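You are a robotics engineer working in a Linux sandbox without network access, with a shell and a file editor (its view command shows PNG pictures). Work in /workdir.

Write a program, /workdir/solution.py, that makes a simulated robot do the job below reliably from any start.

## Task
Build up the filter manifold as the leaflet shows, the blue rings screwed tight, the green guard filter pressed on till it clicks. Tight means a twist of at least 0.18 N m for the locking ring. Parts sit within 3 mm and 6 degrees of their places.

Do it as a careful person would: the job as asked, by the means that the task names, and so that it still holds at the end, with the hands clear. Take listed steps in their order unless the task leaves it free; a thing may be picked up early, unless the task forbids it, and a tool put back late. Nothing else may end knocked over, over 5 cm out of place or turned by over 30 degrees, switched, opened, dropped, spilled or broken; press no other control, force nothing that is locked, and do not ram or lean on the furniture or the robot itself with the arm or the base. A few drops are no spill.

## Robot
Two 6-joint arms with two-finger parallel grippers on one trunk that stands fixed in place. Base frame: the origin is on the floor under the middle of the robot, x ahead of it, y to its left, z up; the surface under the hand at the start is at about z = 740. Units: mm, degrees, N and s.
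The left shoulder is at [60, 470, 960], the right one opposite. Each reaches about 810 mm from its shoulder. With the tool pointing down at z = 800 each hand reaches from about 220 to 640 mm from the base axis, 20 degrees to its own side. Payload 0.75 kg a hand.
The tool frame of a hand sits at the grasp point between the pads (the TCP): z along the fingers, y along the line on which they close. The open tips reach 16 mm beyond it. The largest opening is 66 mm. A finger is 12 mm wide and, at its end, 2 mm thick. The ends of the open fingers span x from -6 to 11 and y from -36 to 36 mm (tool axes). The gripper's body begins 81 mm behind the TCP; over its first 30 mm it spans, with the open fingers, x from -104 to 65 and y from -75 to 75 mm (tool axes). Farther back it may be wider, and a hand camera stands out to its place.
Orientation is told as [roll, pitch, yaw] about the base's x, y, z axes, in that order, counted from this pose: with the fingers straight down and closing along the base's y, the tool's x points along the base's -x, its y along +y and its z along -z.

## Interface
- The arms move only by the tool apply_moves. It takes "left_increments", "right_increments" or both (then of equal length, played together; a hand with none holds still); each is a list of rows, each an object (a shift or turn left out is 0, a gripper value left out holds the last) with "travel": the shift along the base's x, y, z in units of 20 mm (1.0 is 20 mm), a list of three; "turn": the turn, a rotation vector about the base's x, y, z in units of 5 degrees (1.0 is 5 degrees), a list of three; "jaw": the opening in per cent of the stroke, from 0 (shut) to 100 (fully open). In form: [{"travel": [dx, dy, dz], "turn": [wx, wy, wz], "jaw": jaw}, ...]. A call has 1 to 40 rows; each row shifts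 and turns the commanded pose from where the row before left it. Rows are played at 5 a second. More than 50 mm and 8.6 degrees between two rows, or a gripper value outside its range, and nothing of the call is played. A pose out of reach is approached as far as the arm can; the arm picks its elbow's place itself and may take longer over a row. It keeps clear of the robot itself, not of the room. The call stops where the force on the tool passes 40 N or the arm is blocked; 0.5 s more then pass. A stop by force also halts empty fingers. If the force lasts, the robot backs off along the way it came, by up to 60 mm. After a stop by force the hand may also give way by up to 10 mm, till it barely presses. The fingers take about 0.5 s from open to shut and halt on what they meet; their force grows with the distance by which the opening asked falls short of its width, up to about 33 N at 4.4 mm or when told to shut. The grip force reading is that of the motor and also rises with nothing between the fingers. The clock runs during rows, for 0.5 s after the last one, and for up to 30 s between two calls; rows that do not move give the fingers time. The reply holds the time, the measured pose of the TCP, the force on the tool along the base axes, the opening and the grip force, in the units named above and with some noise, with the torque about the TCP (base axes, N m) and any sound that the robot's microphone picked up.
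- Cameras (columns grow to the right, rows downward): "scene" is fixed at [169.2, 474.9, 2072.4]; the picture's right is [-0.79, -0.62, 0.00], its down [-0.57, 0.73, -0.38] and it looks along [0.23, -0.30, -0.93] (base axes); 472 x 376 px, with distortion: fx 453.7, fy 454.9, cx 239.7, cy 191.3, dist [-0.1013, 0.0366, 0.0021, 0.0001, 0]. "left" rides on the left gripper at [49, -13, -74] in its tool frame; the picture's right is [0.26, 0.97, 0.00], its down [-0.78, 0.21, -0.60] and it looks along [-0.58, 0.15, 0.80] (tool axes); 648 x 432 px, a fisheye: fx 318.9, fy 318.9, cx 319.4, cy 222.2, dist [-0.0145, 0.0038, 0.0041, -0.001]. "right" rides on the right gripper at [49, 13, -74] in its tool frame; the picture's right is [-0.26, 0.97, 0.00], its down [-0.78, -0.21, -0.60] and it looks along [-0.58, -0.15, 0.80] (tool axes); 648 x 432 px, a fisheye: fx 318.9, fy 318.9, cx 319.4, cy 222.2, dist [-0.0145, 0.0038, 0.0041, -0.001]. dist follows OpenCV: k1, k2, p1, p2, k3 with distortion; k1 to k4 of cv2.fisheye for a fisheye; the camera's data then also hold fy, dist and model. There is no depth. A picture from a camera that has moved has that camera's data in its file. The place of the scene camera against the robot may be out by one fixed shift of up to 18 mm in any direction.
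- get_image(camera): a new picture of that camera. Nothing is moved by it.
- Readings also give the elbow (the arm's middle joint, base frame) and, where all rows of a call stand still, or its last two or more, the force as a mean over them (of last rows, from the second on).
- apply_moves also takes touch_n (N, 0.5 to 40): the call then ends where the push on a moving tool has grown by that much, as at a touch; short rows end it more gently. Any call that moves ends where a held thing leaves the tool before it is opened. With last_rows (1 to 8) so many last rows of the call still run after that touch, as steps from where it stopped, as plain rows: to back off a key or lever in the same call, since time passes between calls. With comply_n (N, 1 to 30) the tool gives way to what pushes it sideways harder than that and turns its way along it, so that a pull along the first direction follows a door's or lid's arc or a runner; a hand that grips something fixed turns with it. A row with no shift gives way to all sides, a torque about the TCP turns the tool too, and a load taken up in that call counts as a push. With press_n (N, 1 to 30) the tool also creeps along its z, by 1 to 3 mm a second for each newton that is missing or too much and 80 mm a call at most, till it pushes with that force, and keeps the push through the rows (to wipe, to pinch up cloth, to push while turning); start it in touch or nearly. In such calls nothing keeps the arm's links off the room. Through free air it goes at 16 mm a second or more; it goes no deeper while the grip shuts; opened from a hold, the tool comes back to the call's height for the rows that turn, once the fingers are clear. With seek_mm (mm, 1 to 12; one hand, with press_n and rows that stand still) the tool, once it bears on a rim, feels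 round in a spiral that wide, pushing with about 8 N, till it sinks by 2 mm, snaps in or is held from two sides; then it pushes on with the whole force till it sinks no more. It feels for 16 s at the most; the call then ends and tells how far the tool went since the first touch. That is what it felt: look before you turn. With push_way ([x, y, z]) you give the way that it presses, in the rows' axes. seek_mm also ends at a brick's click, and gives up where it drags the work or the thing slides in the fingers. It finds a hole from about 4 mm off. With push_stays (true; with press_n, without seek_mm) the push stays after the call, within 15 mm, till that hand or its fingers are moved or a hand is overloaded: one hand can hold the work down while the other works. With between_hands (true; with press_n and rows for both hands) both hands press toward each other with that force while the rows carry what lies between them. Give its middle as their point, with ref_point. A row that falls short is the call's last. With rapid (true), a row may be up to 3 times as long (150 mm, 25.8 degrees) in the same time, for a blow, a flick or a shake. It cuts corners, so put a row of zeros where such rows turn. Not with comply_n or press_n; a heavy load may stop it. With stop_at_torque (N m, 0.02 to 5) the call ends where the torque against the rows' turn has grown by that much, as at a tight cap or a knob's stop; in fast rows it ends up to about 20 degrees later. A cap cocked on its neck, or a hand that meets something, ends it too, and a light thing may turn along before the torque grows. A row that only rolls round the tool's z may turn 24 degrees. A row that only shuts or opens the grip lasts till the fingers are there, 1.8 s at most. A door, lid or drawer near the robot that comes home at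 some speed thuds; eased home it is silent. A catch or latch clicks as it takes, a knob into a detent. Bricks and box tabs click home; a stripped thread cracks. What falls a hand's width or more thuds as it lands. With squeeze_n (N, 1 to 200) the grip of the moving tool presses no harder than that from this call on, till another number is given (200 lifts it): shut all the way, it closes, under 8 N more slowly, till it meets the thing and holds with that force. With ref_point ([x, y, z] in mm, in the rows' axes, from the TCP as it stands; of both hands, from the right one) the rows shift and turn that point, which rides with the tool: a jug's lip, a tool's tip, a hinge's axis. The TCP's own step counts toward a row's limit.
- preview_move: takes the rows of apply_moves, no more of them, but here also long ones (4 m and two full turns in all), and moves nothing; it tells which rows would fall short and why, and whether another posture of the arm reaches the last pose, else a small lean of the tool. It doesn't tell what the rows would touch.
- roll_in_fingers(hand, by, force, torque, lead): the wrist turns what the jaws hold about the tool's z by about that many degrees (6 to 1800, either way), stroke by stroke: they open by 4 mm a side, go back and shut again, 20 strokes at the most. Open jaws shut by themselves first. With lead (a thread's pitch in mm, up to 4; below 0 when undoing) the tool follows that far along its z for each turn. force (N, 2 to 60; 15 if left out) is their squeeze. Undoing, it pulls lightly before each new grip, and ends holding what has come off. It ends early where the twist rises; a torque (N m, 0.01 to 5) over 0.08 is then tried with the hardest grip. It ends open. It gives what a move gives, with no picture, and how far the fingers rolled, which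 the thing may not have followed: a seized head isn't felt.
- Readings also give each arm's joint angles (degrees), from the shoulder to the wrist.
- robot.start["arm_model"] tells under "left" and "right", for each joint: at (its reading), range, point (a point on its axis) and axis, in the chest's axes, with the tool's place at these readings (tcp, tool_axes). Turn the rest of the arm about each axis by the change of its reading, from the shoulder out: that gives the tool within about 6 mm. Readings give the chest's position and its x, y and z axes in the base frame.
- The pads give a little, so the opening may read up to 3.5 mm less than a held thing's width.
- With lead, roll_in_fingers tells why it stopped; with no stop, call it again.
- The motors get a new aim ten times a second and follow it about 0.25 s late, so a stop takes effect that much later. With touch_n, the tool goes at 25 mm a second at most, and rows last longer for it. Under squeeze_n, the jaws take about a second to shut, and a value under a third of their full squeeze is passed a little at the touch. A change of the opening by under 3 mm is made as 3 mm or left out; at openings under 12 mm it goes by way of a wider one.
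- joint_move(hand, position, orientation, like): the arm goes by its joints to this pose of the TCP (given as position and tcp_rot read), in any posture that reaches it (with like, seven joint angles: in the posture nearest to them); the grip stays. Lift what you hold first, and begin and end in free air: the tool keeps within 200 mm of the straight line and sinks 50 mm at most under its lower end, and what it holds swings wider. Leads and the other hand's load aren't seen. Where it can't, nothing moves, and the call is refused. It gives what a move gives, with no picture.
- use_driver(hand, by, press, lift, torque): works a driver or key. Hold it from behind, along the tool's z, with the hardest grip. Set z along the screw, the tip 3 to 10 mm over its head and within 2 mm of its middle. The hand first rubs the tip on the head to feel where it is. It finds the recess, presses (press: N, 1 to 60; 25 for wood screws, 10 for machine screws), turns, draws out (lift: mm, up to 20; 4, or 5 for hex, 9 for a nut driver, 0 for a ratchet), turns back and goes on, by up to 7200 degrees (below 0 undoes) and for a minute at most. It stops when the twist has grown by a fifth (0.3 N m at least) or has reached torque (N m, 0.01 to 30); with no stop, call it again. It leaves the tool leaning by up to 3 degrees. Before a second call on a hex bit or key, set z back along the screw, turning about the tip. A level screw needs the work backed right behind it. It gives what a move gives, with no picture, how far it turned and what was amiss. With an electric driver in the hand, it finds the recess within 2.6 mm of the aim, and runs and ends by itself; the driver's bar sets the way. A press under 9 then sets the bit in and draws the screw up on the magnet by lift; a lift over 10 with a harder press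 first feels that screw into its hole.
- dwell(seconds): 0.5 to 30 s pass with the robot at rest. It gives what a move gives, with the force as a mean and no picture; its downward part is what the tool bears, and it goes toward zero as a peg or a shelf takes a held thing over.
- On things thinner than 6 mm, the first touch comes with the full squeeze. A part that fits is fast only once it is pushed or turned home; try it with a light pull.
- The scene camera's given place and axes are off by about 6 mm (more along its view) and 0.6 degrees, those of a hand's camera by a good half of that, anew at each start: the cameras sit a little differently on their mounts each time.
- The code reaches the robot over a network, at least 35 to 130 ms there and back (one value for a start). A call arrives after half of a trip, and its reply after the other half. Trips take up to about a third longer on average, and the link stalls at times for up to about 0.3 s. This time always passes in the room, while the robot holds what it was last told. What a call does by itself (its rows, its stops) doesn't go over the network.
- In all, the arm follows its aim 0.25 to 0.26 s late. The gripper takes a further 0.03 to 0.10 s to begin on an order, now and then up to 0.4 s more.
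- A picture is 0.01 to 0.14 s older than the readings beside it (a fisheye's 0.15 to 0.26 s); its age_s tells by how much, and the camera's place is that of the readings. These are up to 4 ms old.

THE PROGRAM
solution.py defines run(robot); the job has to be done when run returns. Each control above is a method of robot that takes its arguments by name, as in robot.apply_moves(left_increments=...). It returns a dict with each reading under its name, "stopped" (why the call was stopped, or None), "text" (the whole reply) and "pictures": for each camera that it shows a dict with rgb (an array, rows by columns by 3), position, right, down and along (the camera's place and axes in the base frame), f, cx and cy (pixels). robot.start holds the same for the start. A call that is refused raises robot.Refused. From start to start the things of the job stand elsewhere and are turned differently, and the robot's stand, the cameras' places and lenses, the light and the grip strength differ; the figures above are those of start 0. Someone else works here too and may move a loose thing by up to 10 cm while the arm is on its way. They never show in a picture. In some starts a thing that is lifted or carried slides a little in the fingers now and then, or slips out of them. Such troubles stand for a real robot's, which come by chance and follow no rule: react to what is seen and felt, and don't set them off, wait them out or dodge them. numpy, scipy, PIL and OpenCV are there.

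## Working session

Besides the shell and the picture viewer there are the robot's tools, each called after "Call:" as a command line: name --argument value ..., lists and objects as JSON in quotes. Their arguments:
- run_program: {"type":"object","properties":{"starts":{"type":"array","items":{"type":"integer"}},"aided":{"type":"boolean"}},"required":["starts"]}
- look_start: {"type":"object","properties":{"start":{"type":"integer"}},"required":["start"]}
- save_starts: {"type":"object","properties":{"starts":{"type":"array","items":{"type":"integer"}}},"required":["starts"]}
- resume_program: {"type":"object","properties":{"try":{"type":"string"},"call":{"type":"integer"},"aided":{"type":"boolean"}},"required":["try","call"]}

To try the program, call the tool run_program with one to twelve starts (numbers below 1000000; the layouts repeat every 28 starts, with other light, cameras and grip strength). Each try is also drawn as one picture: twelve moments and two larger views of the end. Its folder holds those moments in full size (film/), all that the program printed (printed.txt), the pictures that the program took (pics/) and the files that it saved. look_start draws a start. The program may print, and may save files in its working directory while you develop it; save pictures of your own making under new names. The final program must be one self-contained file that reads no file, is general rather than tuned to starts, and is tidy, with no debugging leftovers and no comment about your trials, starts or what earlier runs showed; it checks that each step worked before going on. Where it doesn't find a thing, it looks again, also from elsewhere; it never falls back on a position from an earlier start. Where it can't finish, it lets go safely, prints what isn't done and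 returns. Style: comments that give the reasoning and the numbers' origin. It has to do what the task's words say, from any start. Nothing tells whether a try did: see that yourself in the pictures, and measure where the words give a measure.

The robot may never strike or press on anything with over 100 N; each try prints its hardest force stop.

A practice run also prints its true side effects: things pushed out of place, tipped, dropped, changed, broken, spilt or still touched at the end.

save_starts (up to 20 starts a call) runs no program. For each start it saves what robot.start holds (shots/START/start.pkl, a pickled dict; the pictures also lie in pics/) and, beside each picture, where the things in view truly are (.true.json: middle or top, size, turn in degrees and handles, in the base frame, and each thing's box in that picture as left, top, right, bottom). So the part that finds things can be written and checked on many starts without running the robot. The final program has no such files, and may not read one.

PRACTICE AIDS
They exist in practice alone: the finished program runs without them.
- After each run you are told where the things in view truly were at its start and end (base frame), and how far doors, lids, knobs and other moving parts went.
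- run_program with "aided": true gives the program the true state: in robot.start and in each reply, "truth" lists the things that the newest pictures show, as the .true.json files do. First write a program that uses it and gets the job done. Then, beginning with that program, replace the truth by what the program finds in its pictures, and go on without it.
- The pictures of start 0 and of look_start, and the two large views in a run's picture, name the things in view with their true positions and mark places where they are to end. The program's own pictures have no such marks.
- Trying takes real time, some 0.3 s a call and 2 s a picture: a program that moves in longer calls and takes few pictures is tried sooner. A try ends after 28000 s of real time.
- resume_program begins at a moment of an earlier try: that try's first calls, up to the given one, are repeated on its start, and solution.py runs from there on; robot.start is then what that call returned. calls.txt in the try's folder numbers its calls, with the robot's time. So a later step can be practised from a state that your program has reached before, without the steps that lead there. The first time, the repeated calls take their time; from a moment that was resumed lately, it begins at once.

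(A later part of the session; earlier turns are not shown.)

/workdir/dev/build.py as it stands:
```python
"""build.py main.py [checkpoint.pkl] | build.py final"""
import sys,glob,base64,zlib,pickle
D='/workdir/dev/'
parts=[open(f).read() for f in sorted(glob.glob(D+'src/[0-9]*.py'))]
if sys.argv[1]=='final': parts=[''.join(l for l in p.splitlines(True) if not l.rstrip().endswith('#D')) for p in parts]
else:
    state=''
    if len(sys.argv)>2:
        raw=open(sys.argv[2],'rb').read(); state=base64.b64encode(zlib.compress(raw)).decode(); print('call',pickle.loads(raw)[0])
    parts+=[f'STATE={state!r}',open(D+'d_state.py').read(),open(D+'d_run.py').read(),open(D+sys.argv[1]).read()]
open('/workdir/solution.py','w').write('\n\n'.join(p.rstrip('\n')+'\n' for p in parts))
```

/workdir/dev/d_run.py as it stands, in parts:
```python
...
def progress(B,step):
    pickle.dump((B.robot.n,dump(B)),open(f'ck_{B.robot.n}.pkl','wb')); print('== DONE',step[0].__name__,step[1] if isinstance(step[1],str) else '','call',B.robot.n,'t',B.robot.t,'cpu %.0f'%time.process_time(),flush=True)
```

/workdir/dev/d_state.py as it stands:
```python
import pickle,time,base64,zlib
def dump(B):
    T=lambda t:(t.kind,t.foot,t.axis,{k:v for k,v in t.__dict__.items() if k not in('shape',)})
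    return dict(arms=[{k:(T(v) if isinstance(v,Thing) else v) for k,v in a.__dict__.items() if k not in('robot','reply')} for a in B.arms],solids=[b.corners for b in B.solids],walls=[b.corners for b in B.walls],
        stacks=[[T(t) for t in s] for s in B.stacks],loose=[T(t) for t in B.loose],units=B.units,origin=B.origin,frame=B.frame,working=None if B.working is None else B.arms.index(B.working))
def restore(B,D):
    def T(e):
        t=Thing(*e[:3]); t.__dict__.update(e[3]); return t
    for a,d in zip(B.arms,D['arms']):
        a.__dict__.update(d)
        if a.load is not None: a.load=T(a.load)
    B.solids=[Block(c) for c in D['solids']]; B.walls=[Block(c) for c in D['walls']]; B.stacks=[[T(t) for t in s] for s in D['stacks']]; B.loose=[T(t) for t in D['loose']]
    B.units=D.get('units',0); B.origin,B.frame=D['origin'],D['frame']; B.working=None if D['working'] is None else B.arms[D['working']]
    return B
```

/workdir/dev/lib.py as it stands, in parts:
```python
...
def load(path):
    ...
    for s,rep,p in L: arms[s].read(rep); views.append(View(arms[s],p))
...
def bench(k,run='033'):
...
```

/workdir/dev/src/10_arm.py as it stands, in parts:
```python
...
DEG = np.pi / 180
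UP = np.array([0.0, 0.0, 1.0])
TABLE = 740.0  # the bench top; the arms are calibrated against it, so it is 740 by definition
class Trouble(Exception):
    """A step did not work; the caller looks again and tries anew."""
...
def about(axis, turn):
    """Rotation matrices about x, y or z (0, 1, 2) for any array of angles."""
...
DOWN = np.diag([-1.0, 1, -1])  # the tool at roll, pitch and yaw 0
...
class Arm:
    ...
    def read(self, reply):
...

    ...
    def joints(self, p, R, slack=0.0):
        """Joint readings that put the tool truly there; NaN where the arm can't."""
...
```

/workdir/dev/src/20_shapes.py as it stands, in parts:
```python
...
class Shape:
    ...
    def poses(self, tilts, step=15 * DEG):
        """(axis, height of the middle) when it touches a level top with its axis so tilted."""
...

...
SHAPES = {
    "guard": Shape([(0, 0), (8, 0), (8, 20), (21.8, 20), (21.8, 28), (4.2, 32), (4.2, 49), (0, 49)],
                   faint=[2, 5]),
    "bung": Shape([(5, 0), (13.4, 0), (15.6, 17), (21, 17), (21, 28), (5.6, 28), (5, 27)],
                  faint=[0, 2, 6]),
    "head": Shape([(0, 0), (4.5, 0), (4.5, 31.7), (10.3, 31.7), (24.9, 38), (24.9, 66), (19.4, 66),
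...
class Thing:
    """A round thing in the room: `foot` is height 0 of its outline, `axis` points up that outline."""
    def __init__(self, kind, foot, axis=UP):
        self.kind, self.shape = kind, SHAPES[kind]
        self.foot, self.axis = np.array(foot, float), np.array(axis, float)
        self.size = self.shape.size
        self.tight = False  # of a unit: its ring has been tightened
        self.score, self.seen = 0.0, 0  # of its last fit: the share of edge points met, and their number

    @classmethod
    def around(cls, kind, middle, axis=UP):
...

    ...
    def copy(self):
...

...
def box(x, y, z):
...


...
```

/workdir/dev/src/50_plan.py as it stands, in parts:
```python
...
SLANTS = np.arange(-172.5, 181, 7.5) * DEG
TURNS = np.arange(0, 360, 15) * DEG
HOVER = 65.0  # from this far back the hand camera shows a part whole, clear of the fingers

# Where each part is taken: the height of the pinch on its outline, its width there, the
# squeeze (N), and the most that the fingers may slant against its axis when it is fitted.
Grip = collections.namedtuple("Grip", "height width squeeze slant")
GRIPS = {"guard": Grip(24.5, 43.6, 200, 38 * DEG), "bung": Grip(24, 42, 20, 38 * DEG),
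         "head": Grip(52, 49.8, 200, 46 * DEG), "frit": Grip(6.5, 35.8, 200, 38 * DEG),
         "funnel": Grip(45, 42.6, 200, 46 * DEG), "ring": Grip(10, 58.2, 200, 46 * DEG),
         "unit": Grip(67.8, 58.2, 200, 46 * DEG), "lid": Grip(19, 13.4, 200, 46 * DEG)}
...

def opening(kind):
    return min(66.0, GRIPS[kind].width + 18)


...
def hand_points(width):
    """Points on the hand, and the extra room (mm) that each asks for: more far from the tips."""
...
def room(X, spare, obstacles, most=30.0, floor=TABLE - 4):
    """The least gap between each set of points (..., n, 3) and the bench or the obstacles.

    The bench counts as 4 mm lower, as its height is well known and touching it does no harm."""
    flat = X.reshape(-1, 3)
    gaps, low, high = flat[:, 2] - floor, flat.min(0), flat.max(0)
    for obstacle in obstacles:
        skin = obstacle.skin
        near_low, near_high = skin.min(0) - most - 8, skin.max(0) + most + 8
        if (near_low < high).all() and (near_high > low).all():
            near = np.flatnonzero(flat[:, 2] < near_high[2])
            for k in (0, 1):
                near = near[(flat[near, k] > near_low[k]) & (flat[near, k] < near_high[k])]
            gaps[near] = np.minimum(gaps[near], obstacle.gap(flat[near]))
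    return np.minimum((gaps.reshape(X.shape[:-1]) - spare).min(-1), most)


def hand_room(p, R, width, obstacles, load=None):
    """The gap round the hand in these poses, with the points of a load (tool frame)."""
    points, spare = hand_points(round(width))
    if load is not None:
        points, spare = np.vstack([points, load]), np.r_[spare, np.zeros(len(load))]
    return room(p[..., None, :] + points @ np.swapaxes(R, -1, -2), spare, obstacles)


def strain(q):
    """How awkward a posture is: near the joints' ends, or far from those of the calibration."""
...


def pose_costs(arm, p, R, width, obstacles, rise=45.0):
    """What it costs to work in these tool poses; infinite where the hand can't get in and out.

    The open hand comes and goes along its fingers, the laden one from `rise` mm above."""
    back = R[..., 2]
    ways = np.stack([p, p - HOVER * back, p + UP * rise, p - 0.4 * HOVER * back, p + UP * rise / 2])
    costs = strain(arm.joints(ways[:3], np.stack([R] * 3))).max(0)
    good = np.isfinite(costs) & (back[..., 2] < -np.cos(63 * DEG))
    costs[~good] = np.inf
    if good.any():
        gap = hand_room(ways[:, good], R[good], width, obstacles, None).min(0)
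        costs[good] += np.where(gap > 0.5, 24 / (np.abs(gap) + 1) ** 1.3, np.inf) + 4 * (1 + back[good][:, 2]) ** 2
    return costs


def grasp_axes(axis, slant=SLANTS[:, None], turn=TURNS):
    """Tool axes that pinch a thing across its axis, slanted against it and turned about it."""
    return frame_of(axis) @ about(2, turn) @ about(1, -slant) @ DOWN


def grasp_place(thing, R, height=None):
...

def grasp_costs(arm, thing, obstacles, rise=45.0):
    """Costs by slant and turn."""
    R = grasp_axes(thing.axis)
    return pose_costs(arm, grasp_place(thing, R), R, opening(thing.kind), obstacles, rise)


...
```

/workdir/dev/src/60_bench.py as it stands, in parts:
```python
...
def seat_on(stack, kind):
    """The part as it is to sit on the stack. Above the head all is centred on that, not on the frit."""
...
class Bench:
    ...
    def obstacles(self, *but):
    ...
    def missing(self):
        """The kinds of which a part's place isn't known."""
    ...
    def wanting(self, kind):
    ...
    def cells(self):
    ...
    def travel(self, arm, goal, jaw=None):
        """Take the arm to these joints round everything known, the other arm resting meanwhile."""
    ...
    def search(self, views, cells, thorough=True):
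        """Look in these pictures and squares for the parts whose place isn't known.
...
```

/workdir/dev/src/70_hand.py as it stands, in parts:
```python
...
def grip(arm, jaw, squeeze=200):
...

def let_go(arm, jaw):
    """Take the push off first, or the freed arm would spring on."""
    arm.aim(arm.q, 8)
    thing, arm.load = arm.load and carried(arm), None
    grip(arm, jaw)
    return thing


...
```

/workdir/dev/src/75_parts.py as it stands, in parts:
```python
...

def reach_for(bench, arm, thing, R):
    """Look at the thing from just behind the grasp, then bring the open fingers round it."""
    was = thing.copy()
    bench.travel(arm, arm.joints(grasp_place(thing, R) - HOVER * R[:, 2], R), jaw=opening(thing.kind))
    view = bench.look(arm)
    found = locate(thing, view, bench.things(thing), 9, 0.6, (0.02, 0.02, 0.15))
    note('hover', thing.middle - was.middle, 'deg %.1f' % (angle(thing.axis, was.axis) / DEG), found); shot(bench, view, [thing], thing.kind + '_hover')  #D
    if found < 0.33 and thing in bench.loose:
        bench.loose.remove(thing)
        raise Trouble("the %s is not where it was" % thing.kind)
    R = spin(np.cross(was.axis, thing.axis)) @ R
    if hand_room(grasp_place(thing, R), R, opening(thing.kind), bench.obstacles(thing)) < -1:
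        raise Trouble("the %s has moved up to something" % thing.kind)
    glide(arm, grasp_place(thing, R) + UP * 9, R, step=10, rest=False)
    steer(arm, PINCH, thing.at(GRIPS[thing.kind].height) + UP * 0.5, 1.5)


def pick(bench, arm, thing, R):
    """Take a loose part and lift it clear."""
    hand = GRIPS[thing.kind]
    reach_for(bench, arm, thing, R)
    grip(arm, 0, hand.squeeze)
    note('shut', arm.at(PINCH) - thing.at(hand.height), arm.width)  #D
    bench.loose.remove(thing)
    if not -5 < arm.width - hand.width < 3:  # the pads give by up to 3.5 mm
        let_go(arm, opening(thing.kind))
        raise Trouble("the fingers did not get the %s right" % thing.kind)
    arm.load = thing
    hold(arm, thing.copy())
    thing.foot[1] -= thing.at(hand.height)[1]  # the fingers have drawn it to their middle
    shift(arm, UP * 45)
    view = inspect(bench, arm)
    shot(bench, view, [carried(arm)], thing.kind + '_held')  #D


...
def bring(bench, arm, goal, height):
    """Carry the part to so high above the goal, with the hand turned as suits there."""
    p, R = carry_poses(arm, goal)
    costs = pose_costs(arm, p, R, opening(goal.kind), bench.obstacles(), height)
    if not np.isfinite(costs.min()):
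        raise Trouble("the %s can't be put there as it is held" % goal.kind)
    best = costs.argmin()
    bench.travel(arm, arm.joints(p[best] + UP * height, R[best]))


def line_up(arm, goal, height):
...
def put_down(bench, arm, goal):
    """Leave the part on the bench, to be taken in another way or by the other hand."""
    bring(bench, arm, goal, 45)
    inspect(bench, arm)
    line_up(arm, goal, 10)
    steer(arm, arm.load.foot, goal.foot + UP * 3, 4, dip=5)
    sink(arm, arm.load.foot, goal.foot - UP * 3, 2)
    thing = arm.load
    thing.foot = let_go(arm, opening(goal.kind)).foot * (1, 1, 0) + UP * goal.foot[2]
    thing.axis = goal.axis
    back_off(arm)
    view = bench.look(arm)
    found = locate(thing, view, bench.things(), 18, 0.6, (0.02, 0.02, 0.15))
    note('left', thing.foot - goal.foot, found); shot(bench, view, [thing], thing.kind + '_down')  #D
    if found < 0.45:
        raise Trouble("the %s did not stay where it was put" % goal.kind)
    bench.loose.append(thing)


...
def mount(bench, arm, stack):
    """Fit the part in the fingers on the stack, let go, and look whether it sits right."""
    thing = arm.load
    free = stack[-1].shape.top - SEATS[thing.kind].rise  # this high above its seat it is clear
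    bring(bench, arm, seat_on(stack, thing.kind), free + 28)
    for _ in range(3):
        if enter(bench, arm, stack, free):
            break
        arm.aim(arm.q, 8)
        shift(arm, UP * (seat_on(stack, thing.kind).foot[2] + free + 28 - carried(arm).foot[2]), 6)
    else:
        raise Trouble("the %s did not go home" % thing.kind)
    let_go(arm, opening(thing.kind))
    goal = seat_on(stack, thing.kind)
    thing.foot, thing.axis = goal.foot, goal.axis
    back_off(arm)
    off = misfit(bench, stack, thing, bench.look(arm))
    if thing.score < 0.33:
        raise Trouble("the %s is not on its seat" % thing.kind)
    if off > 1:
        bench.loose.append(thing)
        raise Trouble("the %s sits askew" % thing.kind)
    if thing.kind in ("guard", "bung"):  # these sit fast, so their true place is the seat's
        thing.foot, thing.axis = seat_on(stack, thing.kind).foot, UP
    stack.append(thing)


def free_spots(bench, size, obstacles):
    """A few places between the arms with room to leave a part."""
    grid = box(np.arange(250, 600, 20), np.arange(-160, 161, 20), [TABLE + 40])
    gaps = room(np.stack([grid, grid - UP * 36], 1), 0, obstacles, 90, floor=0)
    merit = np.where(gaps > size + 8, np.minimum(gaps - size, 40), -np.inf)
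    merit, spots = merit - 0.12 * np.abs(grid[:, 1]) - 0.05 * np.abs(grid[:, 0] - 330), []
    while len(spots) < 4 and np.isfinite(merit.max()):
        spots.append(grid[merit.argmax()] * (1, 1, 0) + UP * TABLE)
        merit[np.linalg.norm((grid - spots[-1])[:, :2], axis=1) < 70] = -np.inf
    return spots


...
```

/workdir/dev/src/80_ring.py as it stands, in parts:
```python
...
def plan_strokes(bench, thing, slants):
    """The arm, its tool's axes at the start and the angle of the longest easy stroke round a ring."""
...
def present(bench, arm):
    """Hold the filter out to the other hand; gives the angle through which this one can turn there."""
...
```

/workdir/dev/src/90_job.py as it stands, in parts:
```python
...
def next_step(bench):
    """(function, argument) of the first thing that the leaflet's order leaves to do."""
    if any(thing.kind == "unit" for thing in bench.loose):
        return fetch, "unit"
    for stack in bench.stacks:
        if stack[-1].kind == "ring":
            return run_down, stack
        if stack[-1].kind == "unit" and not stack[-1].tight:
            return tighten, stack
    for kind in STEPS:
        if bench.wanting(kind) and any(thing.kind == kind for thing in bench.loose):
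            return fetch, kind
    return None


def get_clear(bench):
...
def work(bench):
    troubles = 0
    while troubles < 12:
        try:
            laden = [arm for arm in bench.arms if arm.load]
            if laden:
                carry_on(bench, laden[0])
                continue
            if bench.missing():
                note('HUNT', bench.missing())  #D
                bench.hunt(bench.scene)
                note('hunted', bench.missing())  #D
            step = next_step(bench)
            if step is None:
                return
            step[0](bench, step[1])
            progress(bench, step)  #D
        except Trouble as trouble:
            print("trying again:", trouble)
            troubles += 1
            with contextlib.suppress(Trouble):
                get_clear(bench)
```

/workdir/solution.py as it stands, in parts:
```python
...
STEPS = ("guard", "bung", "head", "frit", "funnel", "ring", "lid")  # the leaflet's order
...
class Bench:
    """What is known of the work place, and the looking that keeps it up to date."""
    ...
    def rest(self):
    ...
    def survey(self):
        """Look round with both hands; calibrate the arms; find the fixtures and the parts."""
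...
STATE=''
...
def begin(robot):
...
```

```bash
cd /workdir; python3 - <<'E'
def sub(f,a,b):
    s=open(f).read(); assert s.count(a)==1,(f,a,s.count(a)); open(f,'w').write(s.replace(a,b))
f='dev/src/50_plan.py'
sub(f,'"head": Grip(52,','"head": Grip(48,')
sub(f,'TURNS = np.arange(0, 360, 15) * DEG\n','TURNS, FINE_TURNS = np.arange(0, 360, 15) * DEG, np.arange(0, 360, 5) * DEG\n')
sub(f,'''def opening(kind):
    return min(66.0, GRIPS[kind].width + 18)
''','''def opening(kind, cramped=False):
    return min(66.0, GRIPS[kind].width + (9 if cramped else 18))
''')
sub(f,'''def hand_room(p, R, width, obstacles, load=None):
    """The gap round the hand in these poses, with the points of a load (tool frame)."""
    points, spare = hand_points(round(width))
''','''def hand_room(p, R, width, obstacles, load=None, care=1.0):
    """The gap round the hand in these poses, with the points of a load (tool frame)."""
    points, spare = hand_points(round(width))
    spare = care * spare
''')
s=open(f).read(); a=s.index('def pose_costs'); b=s.index('def grasp_axes')
s=s[:a]+'''def gap_cost(gap):
    return np.where(gap > 0.5, 24 / (np.abs(gap) + 1) ** 1.3, np.inf)


def pose_costs(arm, p, R, kind, obstacles, rise=45.0):
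    """What it costs to handle a part in these tool poses; infinite where the hand can't get in and out.

    The open hand comes and goes along its fingers, the laden one from `rise` mm above. Where
    it is cramped, a narrower opening and less room to spare will do, at a price."""
    back = R[..., 2]
    ways = np.stack([p, p - HOVER * back, p + UP * rise, p - 0.4 * HOVER * back, p + UP * rise / 2])
    costs = strain(arm.joints(ways[:3], np.stack([R] * 3))).max(0) + 4 * (1 + back[..., 2]) ** 2
    good = np.isfinite(costs) & (back[..., 2] < -np.cos(63 * DEG))
    costs[~good] = np.inf
    if good.any():
        ways, R = ways[:, good], R[good]
        gap = hand_room(ways, R, opening(kind), obstacles).min(0)
        extra, cramped = gap_cost(gap), (gap > -9) & (gap <= CRAMPED)
        if cramped.any():
            gap = hand_room(ways[:, cramped], R[cramped], opening(kind, True), obstacles, care=0.4).min(0)
            extra[cramped] = 7 + gap_cost(gap)
        costs[good] += extra
    return costs


def jaw_for(p, R, kind, obstacles):
    return opening(kind, hand_room(np.array([p, p - 0.4 * HOVER * R[:, 2]]), np.array([R, R]), opening(kind),
                                   obstacles).min() <= CRAMPED)


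'''+s[b:]
s=s.replace('''def grasp_costs(arm, thing, obstacles, rise=45.0):
    """Costs by slant and turn."""
    R = grasp_axes(thing.axis)
    return pose_costs(arm, grasp_place(thing, R), R, opening(thing.kind), obstacles, rise)
''','''def grasp_costs(arm, thing, obstacles, rise=45.0, turns=TURNS):
    """Costs by slant and turn."""
    R = grasp_axes(thing.axis, turn=turns)
    return pose_costs(arm, grasp_place(thing, R), R, thing.kind, obstacles, rise)
''')
s=s.replace("clear of the fingers\n","clear of the fingers\nCRAMPED = 1.5  # mm of room, beyond what is asked to spare, that are too few for the wide opening\n")
open(f,'w').write(s)

f='dev/src/75_parts.py'
sub(f,'''    was = thing.copy()
    bench.travel(arm, arm.joints(grasp_place(thing, R) - HOVER * R[:, 2], R), jaw=opening(thing.kind))
''','''    was, obstacles = thing.copy(), bench.obstacles(thing)
    jaw = jaw_for(grasp_place(thing, R), R, thing.kind, obstacles)
    bench.travel(arm, arm.joints(grasp_place(thing, R) - HOVER * R[:, 2], R), jaw=jaw)
''')
sub(f,"    if hand_room(grasp_place(thing, R), R, opening(thing.kind), bench.obstacles(thing)) < -1:","    if hand_room(grasp_place(thing, R), R, jaw, obstacles, care=0) < -1.5:")
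sub(f,'''+ UP * 0.5, 1.5)
''','''+ UP * 0.5, 1.5)
    return jaw
''')
sub(f,'''    reach_for(bench, arm, thing, R)
    grip(arm, 0, hand.squeeze)''','''    jaw = reach_for(bench, arm, thing, R)
    grip(arm, 0, hand.squeeze)''')
sub(f,'''        let_go(arm, opening(thing.kind))
        raise Trouble("the fingers did''','''        let_go(arm, jaw)
        raise Trouble("the fingers did''')
sub(f,'''with the hand turned as suits there."""''','''with the hand turned as suits there.

    Gives the opening that there is room for."""''')
sub(f,"pose_costs(arm, p, R, opening(goal.kind), bench.obstacles(), height)","pose_costs(arm, p, R, goal.kind, bench.obstacles(), height)")
sub(f,'''    bench.travel(arm, arm.joints(p[best] + UP * height, R[best]))
''','''    bench.travel(arm, arm.joints(p[best] + UP * height, R[best]))
    return jaw_for(p[best], R[best], goal.kind, bench.obstacles())
''')
sub(f,"    bring(bench, arm, goal, 45)","    jaw = bring(bench, arm, goal, 45)")
sub(f,"let_go(arm, opening(goal.kind)).foot","let_go(arm, jaw).foot")
sub(f,"    bring(bench, arm, seat_on(stack, thing.kind), free + 28)","    jaw = bring(bench, arm, seat_on(stack, thing.kind), free + 28)")
sub(f,"    let_go(arm, opening(thing.kind))\n    goal","    let_go(arm, jaw)\n    goal")
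s=open(f).read(); a=s.index('def free_spots')
s=s[:a]
open(f,'w').write(s.rstrip('\n')+'\n')
open('dev/src/77_moves.py','w').write('''# ----------------------------------------------------------------------------- choosing moves

EASY = 12.0  # plain moves cost 1 to 8

# A part in a hand or on the bench, with what it costs the arm to take it, by slant and turn.
Start = collections.namedtuple("Start", "arm thing costs")


def starts_of(bench, thing, obstacles):
    return [Start(arm, thing, grasp_costs(arm, thing, obstacles, turns=FINE_TURNS)) for arm in bench.arms]


def free_spots(size, obstacles):
    """A few places between the arms with room to leave a part."""
    grid = box(np.arange(250, 620, 20), np.arange(-200, 201, 20), [TABLE + 40])
    gaps = room(np.stack([grid, grid - UP * 36], 1), 0, obstacles, 90, floor=0)
    tall = room(grid[:, None] + UP * 110, 0, obstacles, 110, floor=0)
    merit = np.where(gaps > size + 6, np.minimum(gaps - size, 35) + 0.3 * tall, -np.inf)
    merit, spots = merit - 0.12 * np.abs(grid[:, 1]) - 0.05 * np.abs(grid[:, 0] - 330), []
    while len(spots) < 5 and np.isfinite(merit.max()):
        spots.append(grid[merit.argmax()] * (1, 1, 0) + UP * TABLE)
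        merit[np.linalg.norm((grid - spots[-1])[:, :2], axis=1) < 70] = -np.inf
    return spots


def seat_ends(bench, kind, stacks, obstacles):
    """(arm, stack, cost by slant) of fitting such a part on each stack."""
    limit = np.where(np.abs(SLANTS) < GRIPS[kind].slant, (SLANTS / (30 * DEG)) ** 2, np.inf)
    return [(arm, stack, limit + grasp_costs(arm, seat_on(stack, kind), obstacles,
                                             stack[-1].shape.top - SEATS[kind].rise + 28).min(1))
            for stack in stacks for arm in bench.arms]


def best_move(starts, ends):
    """(cost, start, slant's index, end): a grasp keeps its slant, so that has to suit both ends."""
    return min(((total.min(), start, total.argmin(), end) for start in starts for arm, end, onward in ends
                if arm is start.arm for total in [start.costs.min(1) + onward]),
               key=lambda move: move[0], default=(np.inf,) * 4)


def plan_move(bench, starts, stacks, obstacles, direct=True):
    """The best next move that gets a part to one of the stacks: the start, the slant's index, and
    the stack or a pose on the bench. Where no grasp suits both ends or no arm reaches both, the
    part is left on the bench between, once or more: first standing is tried, then lying."""
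    kind, halts = starts[0].thing.kind, []
    shape, ends = SHAPES[kind], seat_ends(bench, kind, stacks, obstacles)
    skipped, hardship = 0 if direct else len(ends), min(start.costs.min() for start in starts)
    flat = [tilt for tilt in shape.safe_rests if np.sin(tilt) < 0.1][:1 if kind == "frit" else 2]
    for level, tilts in enumerate([flat, [tilt for tilt in shape.safe_rests if np.sin(tilt) > 0.1], [], [], []]):
        cost, start, slant, end = best_move(starts, ends[skipped:])
        if cost < hardship + EASY * (level + 1) or level == 4:
            break
        for spot, (axis, height) in itertools.product(free_spots(shape.size, obstacles),
                                                      shape.poses(tilts, 30 * DEG)):
            pose = Thing.around(kind, spot + UP * height, axis)
            halts.append((pose, {arm: grasp_costs(arm, pose, obstacles).min(1) for arm in bench.arms}))
        onwards = [min((costs[arm] + onward).min() for arm, _, onward in ends) for _, costs in halts]
        ends += [(arm, pose, costs[arm] + onward + 8) for (pose, costs), onward in zip(halts, onwards)
                 for arm in bench.arms if np.isfinite(onward)]
    if not np.isfinite(cost):
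        raise Trouble("no hand can take a %s to its place" % kind)
    note('PLAN', kind, start[0].side, start[1].middle, 'slant %.0f' % (SLANTS[slant] / DEG), 'cost %.1f' % cost, 'level', level, *((end.middle, end.axis) if isinstance(end, Thing) else (end[0].foot,)))  #D
    return start, slant, end


def deliver(bench, arm, end):
    bench.scene = (end if isinstance(end, Thing) else end[0]).foot
    (put_down if isinstance(end, Thing) else mount)(bench, arm, end)


def move(bench, start, slant, end):
    arm, thing, costs = start
    bench.scene = thing.middle
    pick(bench, arm, thing, grasp_axes(thing.axis, SLANTS[slant], FINE_TURNS[costs[slant].argmin()]))
    deliver(bench, arm, end)


def fetch(bench, kind):
    """Move a loose part of this kind to its seat, or a step nearer to it."""
    stacks = bench.wanting(kind)
    starts = sum((starts_of(bench, thing, bench.obstacles(thing)) for thing in bench.loose if thing.kind == kind), [])
    cost, *direct = best_move(starts, seat_ends(bench, kind, stacks, bench.obstacles()))
    if cost < EASY:
        note('PLAN', kind, direct[0].arm.side, direct[0].thing.middle, 'slant %.0f' % (SLANTS[direct[1]] / DEG), 'cost %.1f' % cost, direct[2][0].foot)  #D
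        return move(bench, *direct)
    thing = min(starts, key=lambda start: start.costs.min()).thing
    move(bench, *plan_move(bench, [start for start in starts if start.thing is thing], stacks, bench.obstacles(thing)))


def carry_on(bench, arm):
    """Find a way on for the part that a trouble has left in the fingers."""
    likeness = (UP @ about(1, -SLANTS) @ DOWN) @ arm.load.axis
    start = Start(arm, arm.load, np.where(likeness == likeness.max(), 0, np.inf)[:, None])
    deliver(bench, arm, plan_move(bench, [start], bench.wanting(arm.load.kind), bench.obstacles())[2])


def built_up(bench, kind):
    """The three stacks as they will be when this kind is due."""
    stacks = [[stack[0]] for stack in bench.stacks[:3]]
    for stack, name in itertools.product(stacks, STEPS[1:STEPS.index(kind)]):
        stack.append(seat_on(stack, name))
        if name == "ring":
            stack[2:] = [Thing("unit", stack[2].foot)]
    return stacks


def make_way(bench, thing):
    """Move a part that stands by the manifold away from it, if what is built there will shut it in."""
    thing.weighed = True
    stacks = built_up(bench, thing.kind)
    built = sum(stacks, []) + [seat_on(stack, thing.kind) for stack in stacks]
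    built.append(seat_on(bench.stacks[3][:1], "guard"))
    if min(other.gap(thing.middle) for other in built) > 110:
        return
    gone = [other for other in bench.loose if other.kind in STEPS[:STEPS.index(thing.kind)]]
    later = min(start.costs.min() for start in starts_of(bench, thing, bench.obstacles(thing, *gone) + built))
    starts = starts_of(bench, thing, bench.obstacles(thing))
    now = min(start.costs.min() for start in starts)
    note('WAY', thing.kind, thing.middle, now, later)  #D
    if later > max(EASY, now + 5):
        move(bench, *plan_move(bench, starts, stacks, bench.obstacles(thing) + sum(stacks, []), direct=False))
    elif later > EASY:
        thing.weighed = len(gone) == 0  # it may come free when its neighbours have gone
''')
sub('dev/src/20_shapes.py',"        self.tight = False  # of a unit: its ring has been tightened\n","        self.tight = False  # of a unit: its ring has been tightened\n        self.weighed = False  # of a loose part: whether it has to make way has been decided\n")
f='dev/src/90_job.py'
sub(f,'''            return fetch, kind
''','''            return fetch, kind
''')
sub(f,'''    for kind in STEPS:
        if bench.wanting(kind) and any(thing.kind == kind for thing in bench.loose):
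''','''    for kind in STEPS:
        if bench.wanting(kind) and any(thing.kind == kind for thing in bench.loose):
            for thing in bench.loose:
                if thing.kind in STEPS[max(2, STEPS.index(kind) + 1):] and thing.weighed != kind and thing.weighed is not True:
                    return make_way, (thing, kind)
''')
s=open('dev/src/77_moves.py').read()
s=s.replace('def make_way(bench, thing):','def make_way(bench, thing, due):').replace('        thing.weighed = len(gone) == 0  # it may','        thing.weighed = due  # it may')
open('dev/src/77_moves.py','w').write(s)
s=open(f).read()
s=s.replace('return make_way, (thing, kind)','return make_way, thing, kind').replace('step[0](bench, step[1])','step[0](bench, *step[1:])')
open(f,'w').write(s)
E
cat > /tmp/p.py <<'E'
exec(open('/workdir/dev/lib.py').read())
np.set_printoptions(precision=1)
def note(*a,end='\n'): 
    if a[0] in('PLAN','STROKES','MEET'): LOG.append(a)
def move(B,start,s,end):
    arm,t,c=start; kind=t.kind; B.loose.remove(t); a=LOG[-1]
    line.append('%s%s%s/%.0f%s'%(kind[:2],arm.side[0].upper(),a[4][6:],float(a[5][5:]),'*%.0f'%(np.arccos(end.axis[2])/DEG) if isinstance(end,Thing) else ''))
    if isinstance(end,Thing): B.loose.append(end); end.weighed=True
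    else: end.append(seat_on(end,kind))
def plan_all(B):
    global LOG,line,inspect
    t0=time.process_time(); line=[]
    try:
      while (st:=next_step(B)) and len(line)<45:
        LOG=[]
        if st[0] in(fetch,make_way): st[0](B,*st[1:])
        else:
            s=st[1]; arm,R,sw=plan_strokes(B,s[-1],np.flatnonzero(np.abs(SLANTS)<GRIPS['ring'].slant)); u=Thing('unit',s[2].foot); s[2:]=[u]; u.tight=True; B.units+=1
            arm,R,_=plan_strokes(B,u,np.flatnonzero(np.abs(SLANTS)<GRIPS['ring'].slant))
            p=grasp_place(u,R); arm.load=Thing('unit',(u.foot-p)@R,UP@R); B.travel=lambda *a:0; inspect=lambda *a:0; present(B,arm); arm.load=None; m=LOG[-1]
            line.append('<%s%s %.0f m%d>'%(LOG[0][1][0],LOG[0][2][6:],sw/DEG,m[2]))
    except Trouble as e: line.append('TROUBLE '+str(e))
    print(*[x for x in line if '*' in x or 'TR' in x or '<' in x or float(x.split('/')[1])>9],'%.0f s'%(time.process_time()-t0),flush=True)
if __name__=='__main__':
  for k in eval(sys.argv[1]):
    B,views=bench(k); B.loose=[]; B.search(views,B.cells()); print('==',k,B.origin[:2],B.missing(),end=' '); plan_all(B)
E
export OMP_NUM_THREADS=1 OPENBLAS_NUM_THREADS=1; python3 /tmp/p.py 'LOGS[:6]' > /tmp/o1.txt 2>&1 & python3 /tmp/p.py 'LOGS[6:]'; wait; cat /tmp/o1.txt
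```

```text
== 43 [391.1  95.1] [] heL98/32*62 heR-75/15*62 <l0 120 m8> <l8 120 m8> <r8 120 m8> 100 s
== 44 [443.4  45.8] [] fuL30/10*0 heL75/18*62 heL112/26*62 fuR45/10 <l8 120 m8> <l8 75 m8> <r8 120 m8> liL-38/10 129 s
== 46 [389.5  44.2] ['head'] heR30/12*62 heL-75/18*62 <l8 120 m8> <l0 120 m8> 102 s
== 47 [436.9  46.8] [] fuR30/13*0 buL-7/13*0 heL105/27*62 <l8 120 m8> <l0 120 m8> <r8 120 m8> liR45/10 82 s
Still running in the background as job /tmp/bash_jobs.1000/7b1459aa7cc3 (pid 6478).
```

```bash
sleep 170; cat /tmp/bash_jobs.1000/7b1459aa7cc3/stdout | tail -n +5
```

```text
== 49 [385.4  96.2] [] fuR22/10*0 liR15/13*0 <l0 120 m8> <l8 120 m8> <r8 120 m8> liL38/17 79 s
== 50 [386.4  92.6] [] heR22/15*62 fuR-7/10*0 <l0 120 m8> <l8 120 m8> <r8 120 m8> liR-7/14*0 79 s
== 32 [440.9  45.7] [] liL15/24*0 <l8 120 m8> <l0 120 m8> <r8 120 m8> 56 s
== 33 [392.3  94.7] [] frR-22/18 fuR30/13*0 <l0 120 m8> <l8 120 m8> <r8 120 m8> liR0/14*0 72 s
== 36 [390.6  97.6] [] heL135/41*90 heR-45/18 heR-135/28*90 heR90/15*62 fuR-38/14*0 <l0 120 m8> <l8 120 m8> <r8 120 m8> liR0/14*0 141 s
== 37 [439.5  44.2] [] fuL22/11*0 heR-128/27*90 heR45/13 <l8 120 m8> <l0 120 m8> <r8 120 m8> liR45/10 81 s
== 39 [442.4  42.4] [] liL-22/16*0 heL105/24*62 <l8 120 m8> <l8 75 m8> <r8 120 m8> 81 s
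== 40 [490.6  95.7] [] fuL7/10*0 heL90/13*62 <l8 120 m8> <l0 120 m8> <r30 90 m8> 65 s
```

```bash
cd /workdir; python3 - <<'E'
f='dev/src/50_plan.py'
s=open(f).read(); a=s.index('    flat = X.reshape(-1, 3)'); b=s.index('    return np.minimum((gaps.reshape')
s=s[:a]+'''    flat = X.reshape(-1, 3)
    x, y, z = columns = np.ascontiguousarray(flat.T, np.float32)
    gaps, least, greatest = flat[:, 2] - floor, columns.min(1), columns.max(1)
    for obstacle in obstacles:
        skin = obstacle.skin
        low, high = np.float32(skin.min(0) - most - 8), np.float32(skin.max(0) + most + 8)
        if (low < greatest).all() and (high > least).all():
            near = np.flatnonzero((z < high[2]) & (x > low[0]) & (x < high[0]) & (y > low[1]) & (y < high[1]))
            gaps[near] = np.minimum(gaps[near], obstacle.gap(flat[near]))
'''+s[b:]
s=s.replace("def hand_room(p, R, width, obstacles, load=None, care=1.0):","def hand_room(p, R, width, obstacles, load=None, care=1.0, most=30.0):").replace("np.swapaxes(R, -1, -2), spare, obstacles)","np.swapaxes(R, -1, -2), spare, obstacles, most)")
s=s.replace("gap = hand_room(ways, R, opening(kind), obstacles).min(0)","gap = hand_room(ways, R, opening(kind), obstacles, most=14).min(0)").replace("obstacles, care=0.4).min(0)","obstacles, care=0.4, most=10).min(0)")
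s=s.replace("24 / (np.abs(gap) + 1) ** 1.3, np.inf)","24 / (np.abs(gap) + 1) ** 1.3 - 0.4, np.inf)")
open(f,'w').write(s)
E
cat > /tmp/q.py <<'E'
exec(open('/workdir/dev/lib.py').read())
import cProfile,pstats
B,views=bench(33); t=Thing.around('head',np.array([330,-100,765.]),np.array([1.,0,0])); O=B.obstacles()
cProfile.run("for i in range(10): [grasp_costs(a,t,O) for a in B.arms]",'/tmp/prof'); pstats.Stats('/tmp/prof').sort_stats('tottime').print_stats(6)
E
export OMP_NUM_THREADS=1 OPENBLAS_NUM_THREADS=1; python3 /tmp/q.py | tail -14 | cut -c1-150
cat > dev/t_job.py <<'E'
ONE=True
def run(robot):
    B=begin(robot)
    if not STATE:
        B.survey(); progress(B,(Bench.survey,''))
        for t in B.loose:
            if t.axis[2]<.99 or t.score<.6: note(' odd',t.kind,t.middle,t.axis*10,t.score)
    if ONE:
        port=int(robot.start['left_position'][0])%3; w=Bench.wanting; print('PORT',port)
        Bench.wanting=lambda s,k:[x for x in w(s,k) if x is s.stacks[port] or x is s.stacks[3]]
    work(B); B.rest(); print('END',[[t.kind for t in s] for s in B.stacks],B.robot.t)
E
python3 dev/build.py t_job.py; python3 -m py_compile solution.py
```

```text
         290435 function calls in 0.839 seconds

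   Ordered by: internal time
   List reduced from 130 to 6 due to restriction <6>

   ncalls  tottime  percall  cumtime  percall filename:lineno(function)
       40    0.207    0.005    0.594    0.015 /workdir/dev/src/50_plan.py:43(room)
       40    0.097    0.002    0.695    0.017 /workdir/dev/src/50_plan.py:59(hand_room)
     8154    0.060    0.000    0.060    0.000 {method 'reduce' of 'numpy.ufunc' objects}
       40    0.041    0.001    0.041    0.001 {built-in method numpy.ascontiguousarray}
      940    0.039    0.000    0.039    0.000 {method 'nonzero' of 'numpy.ndarray' objects}
```

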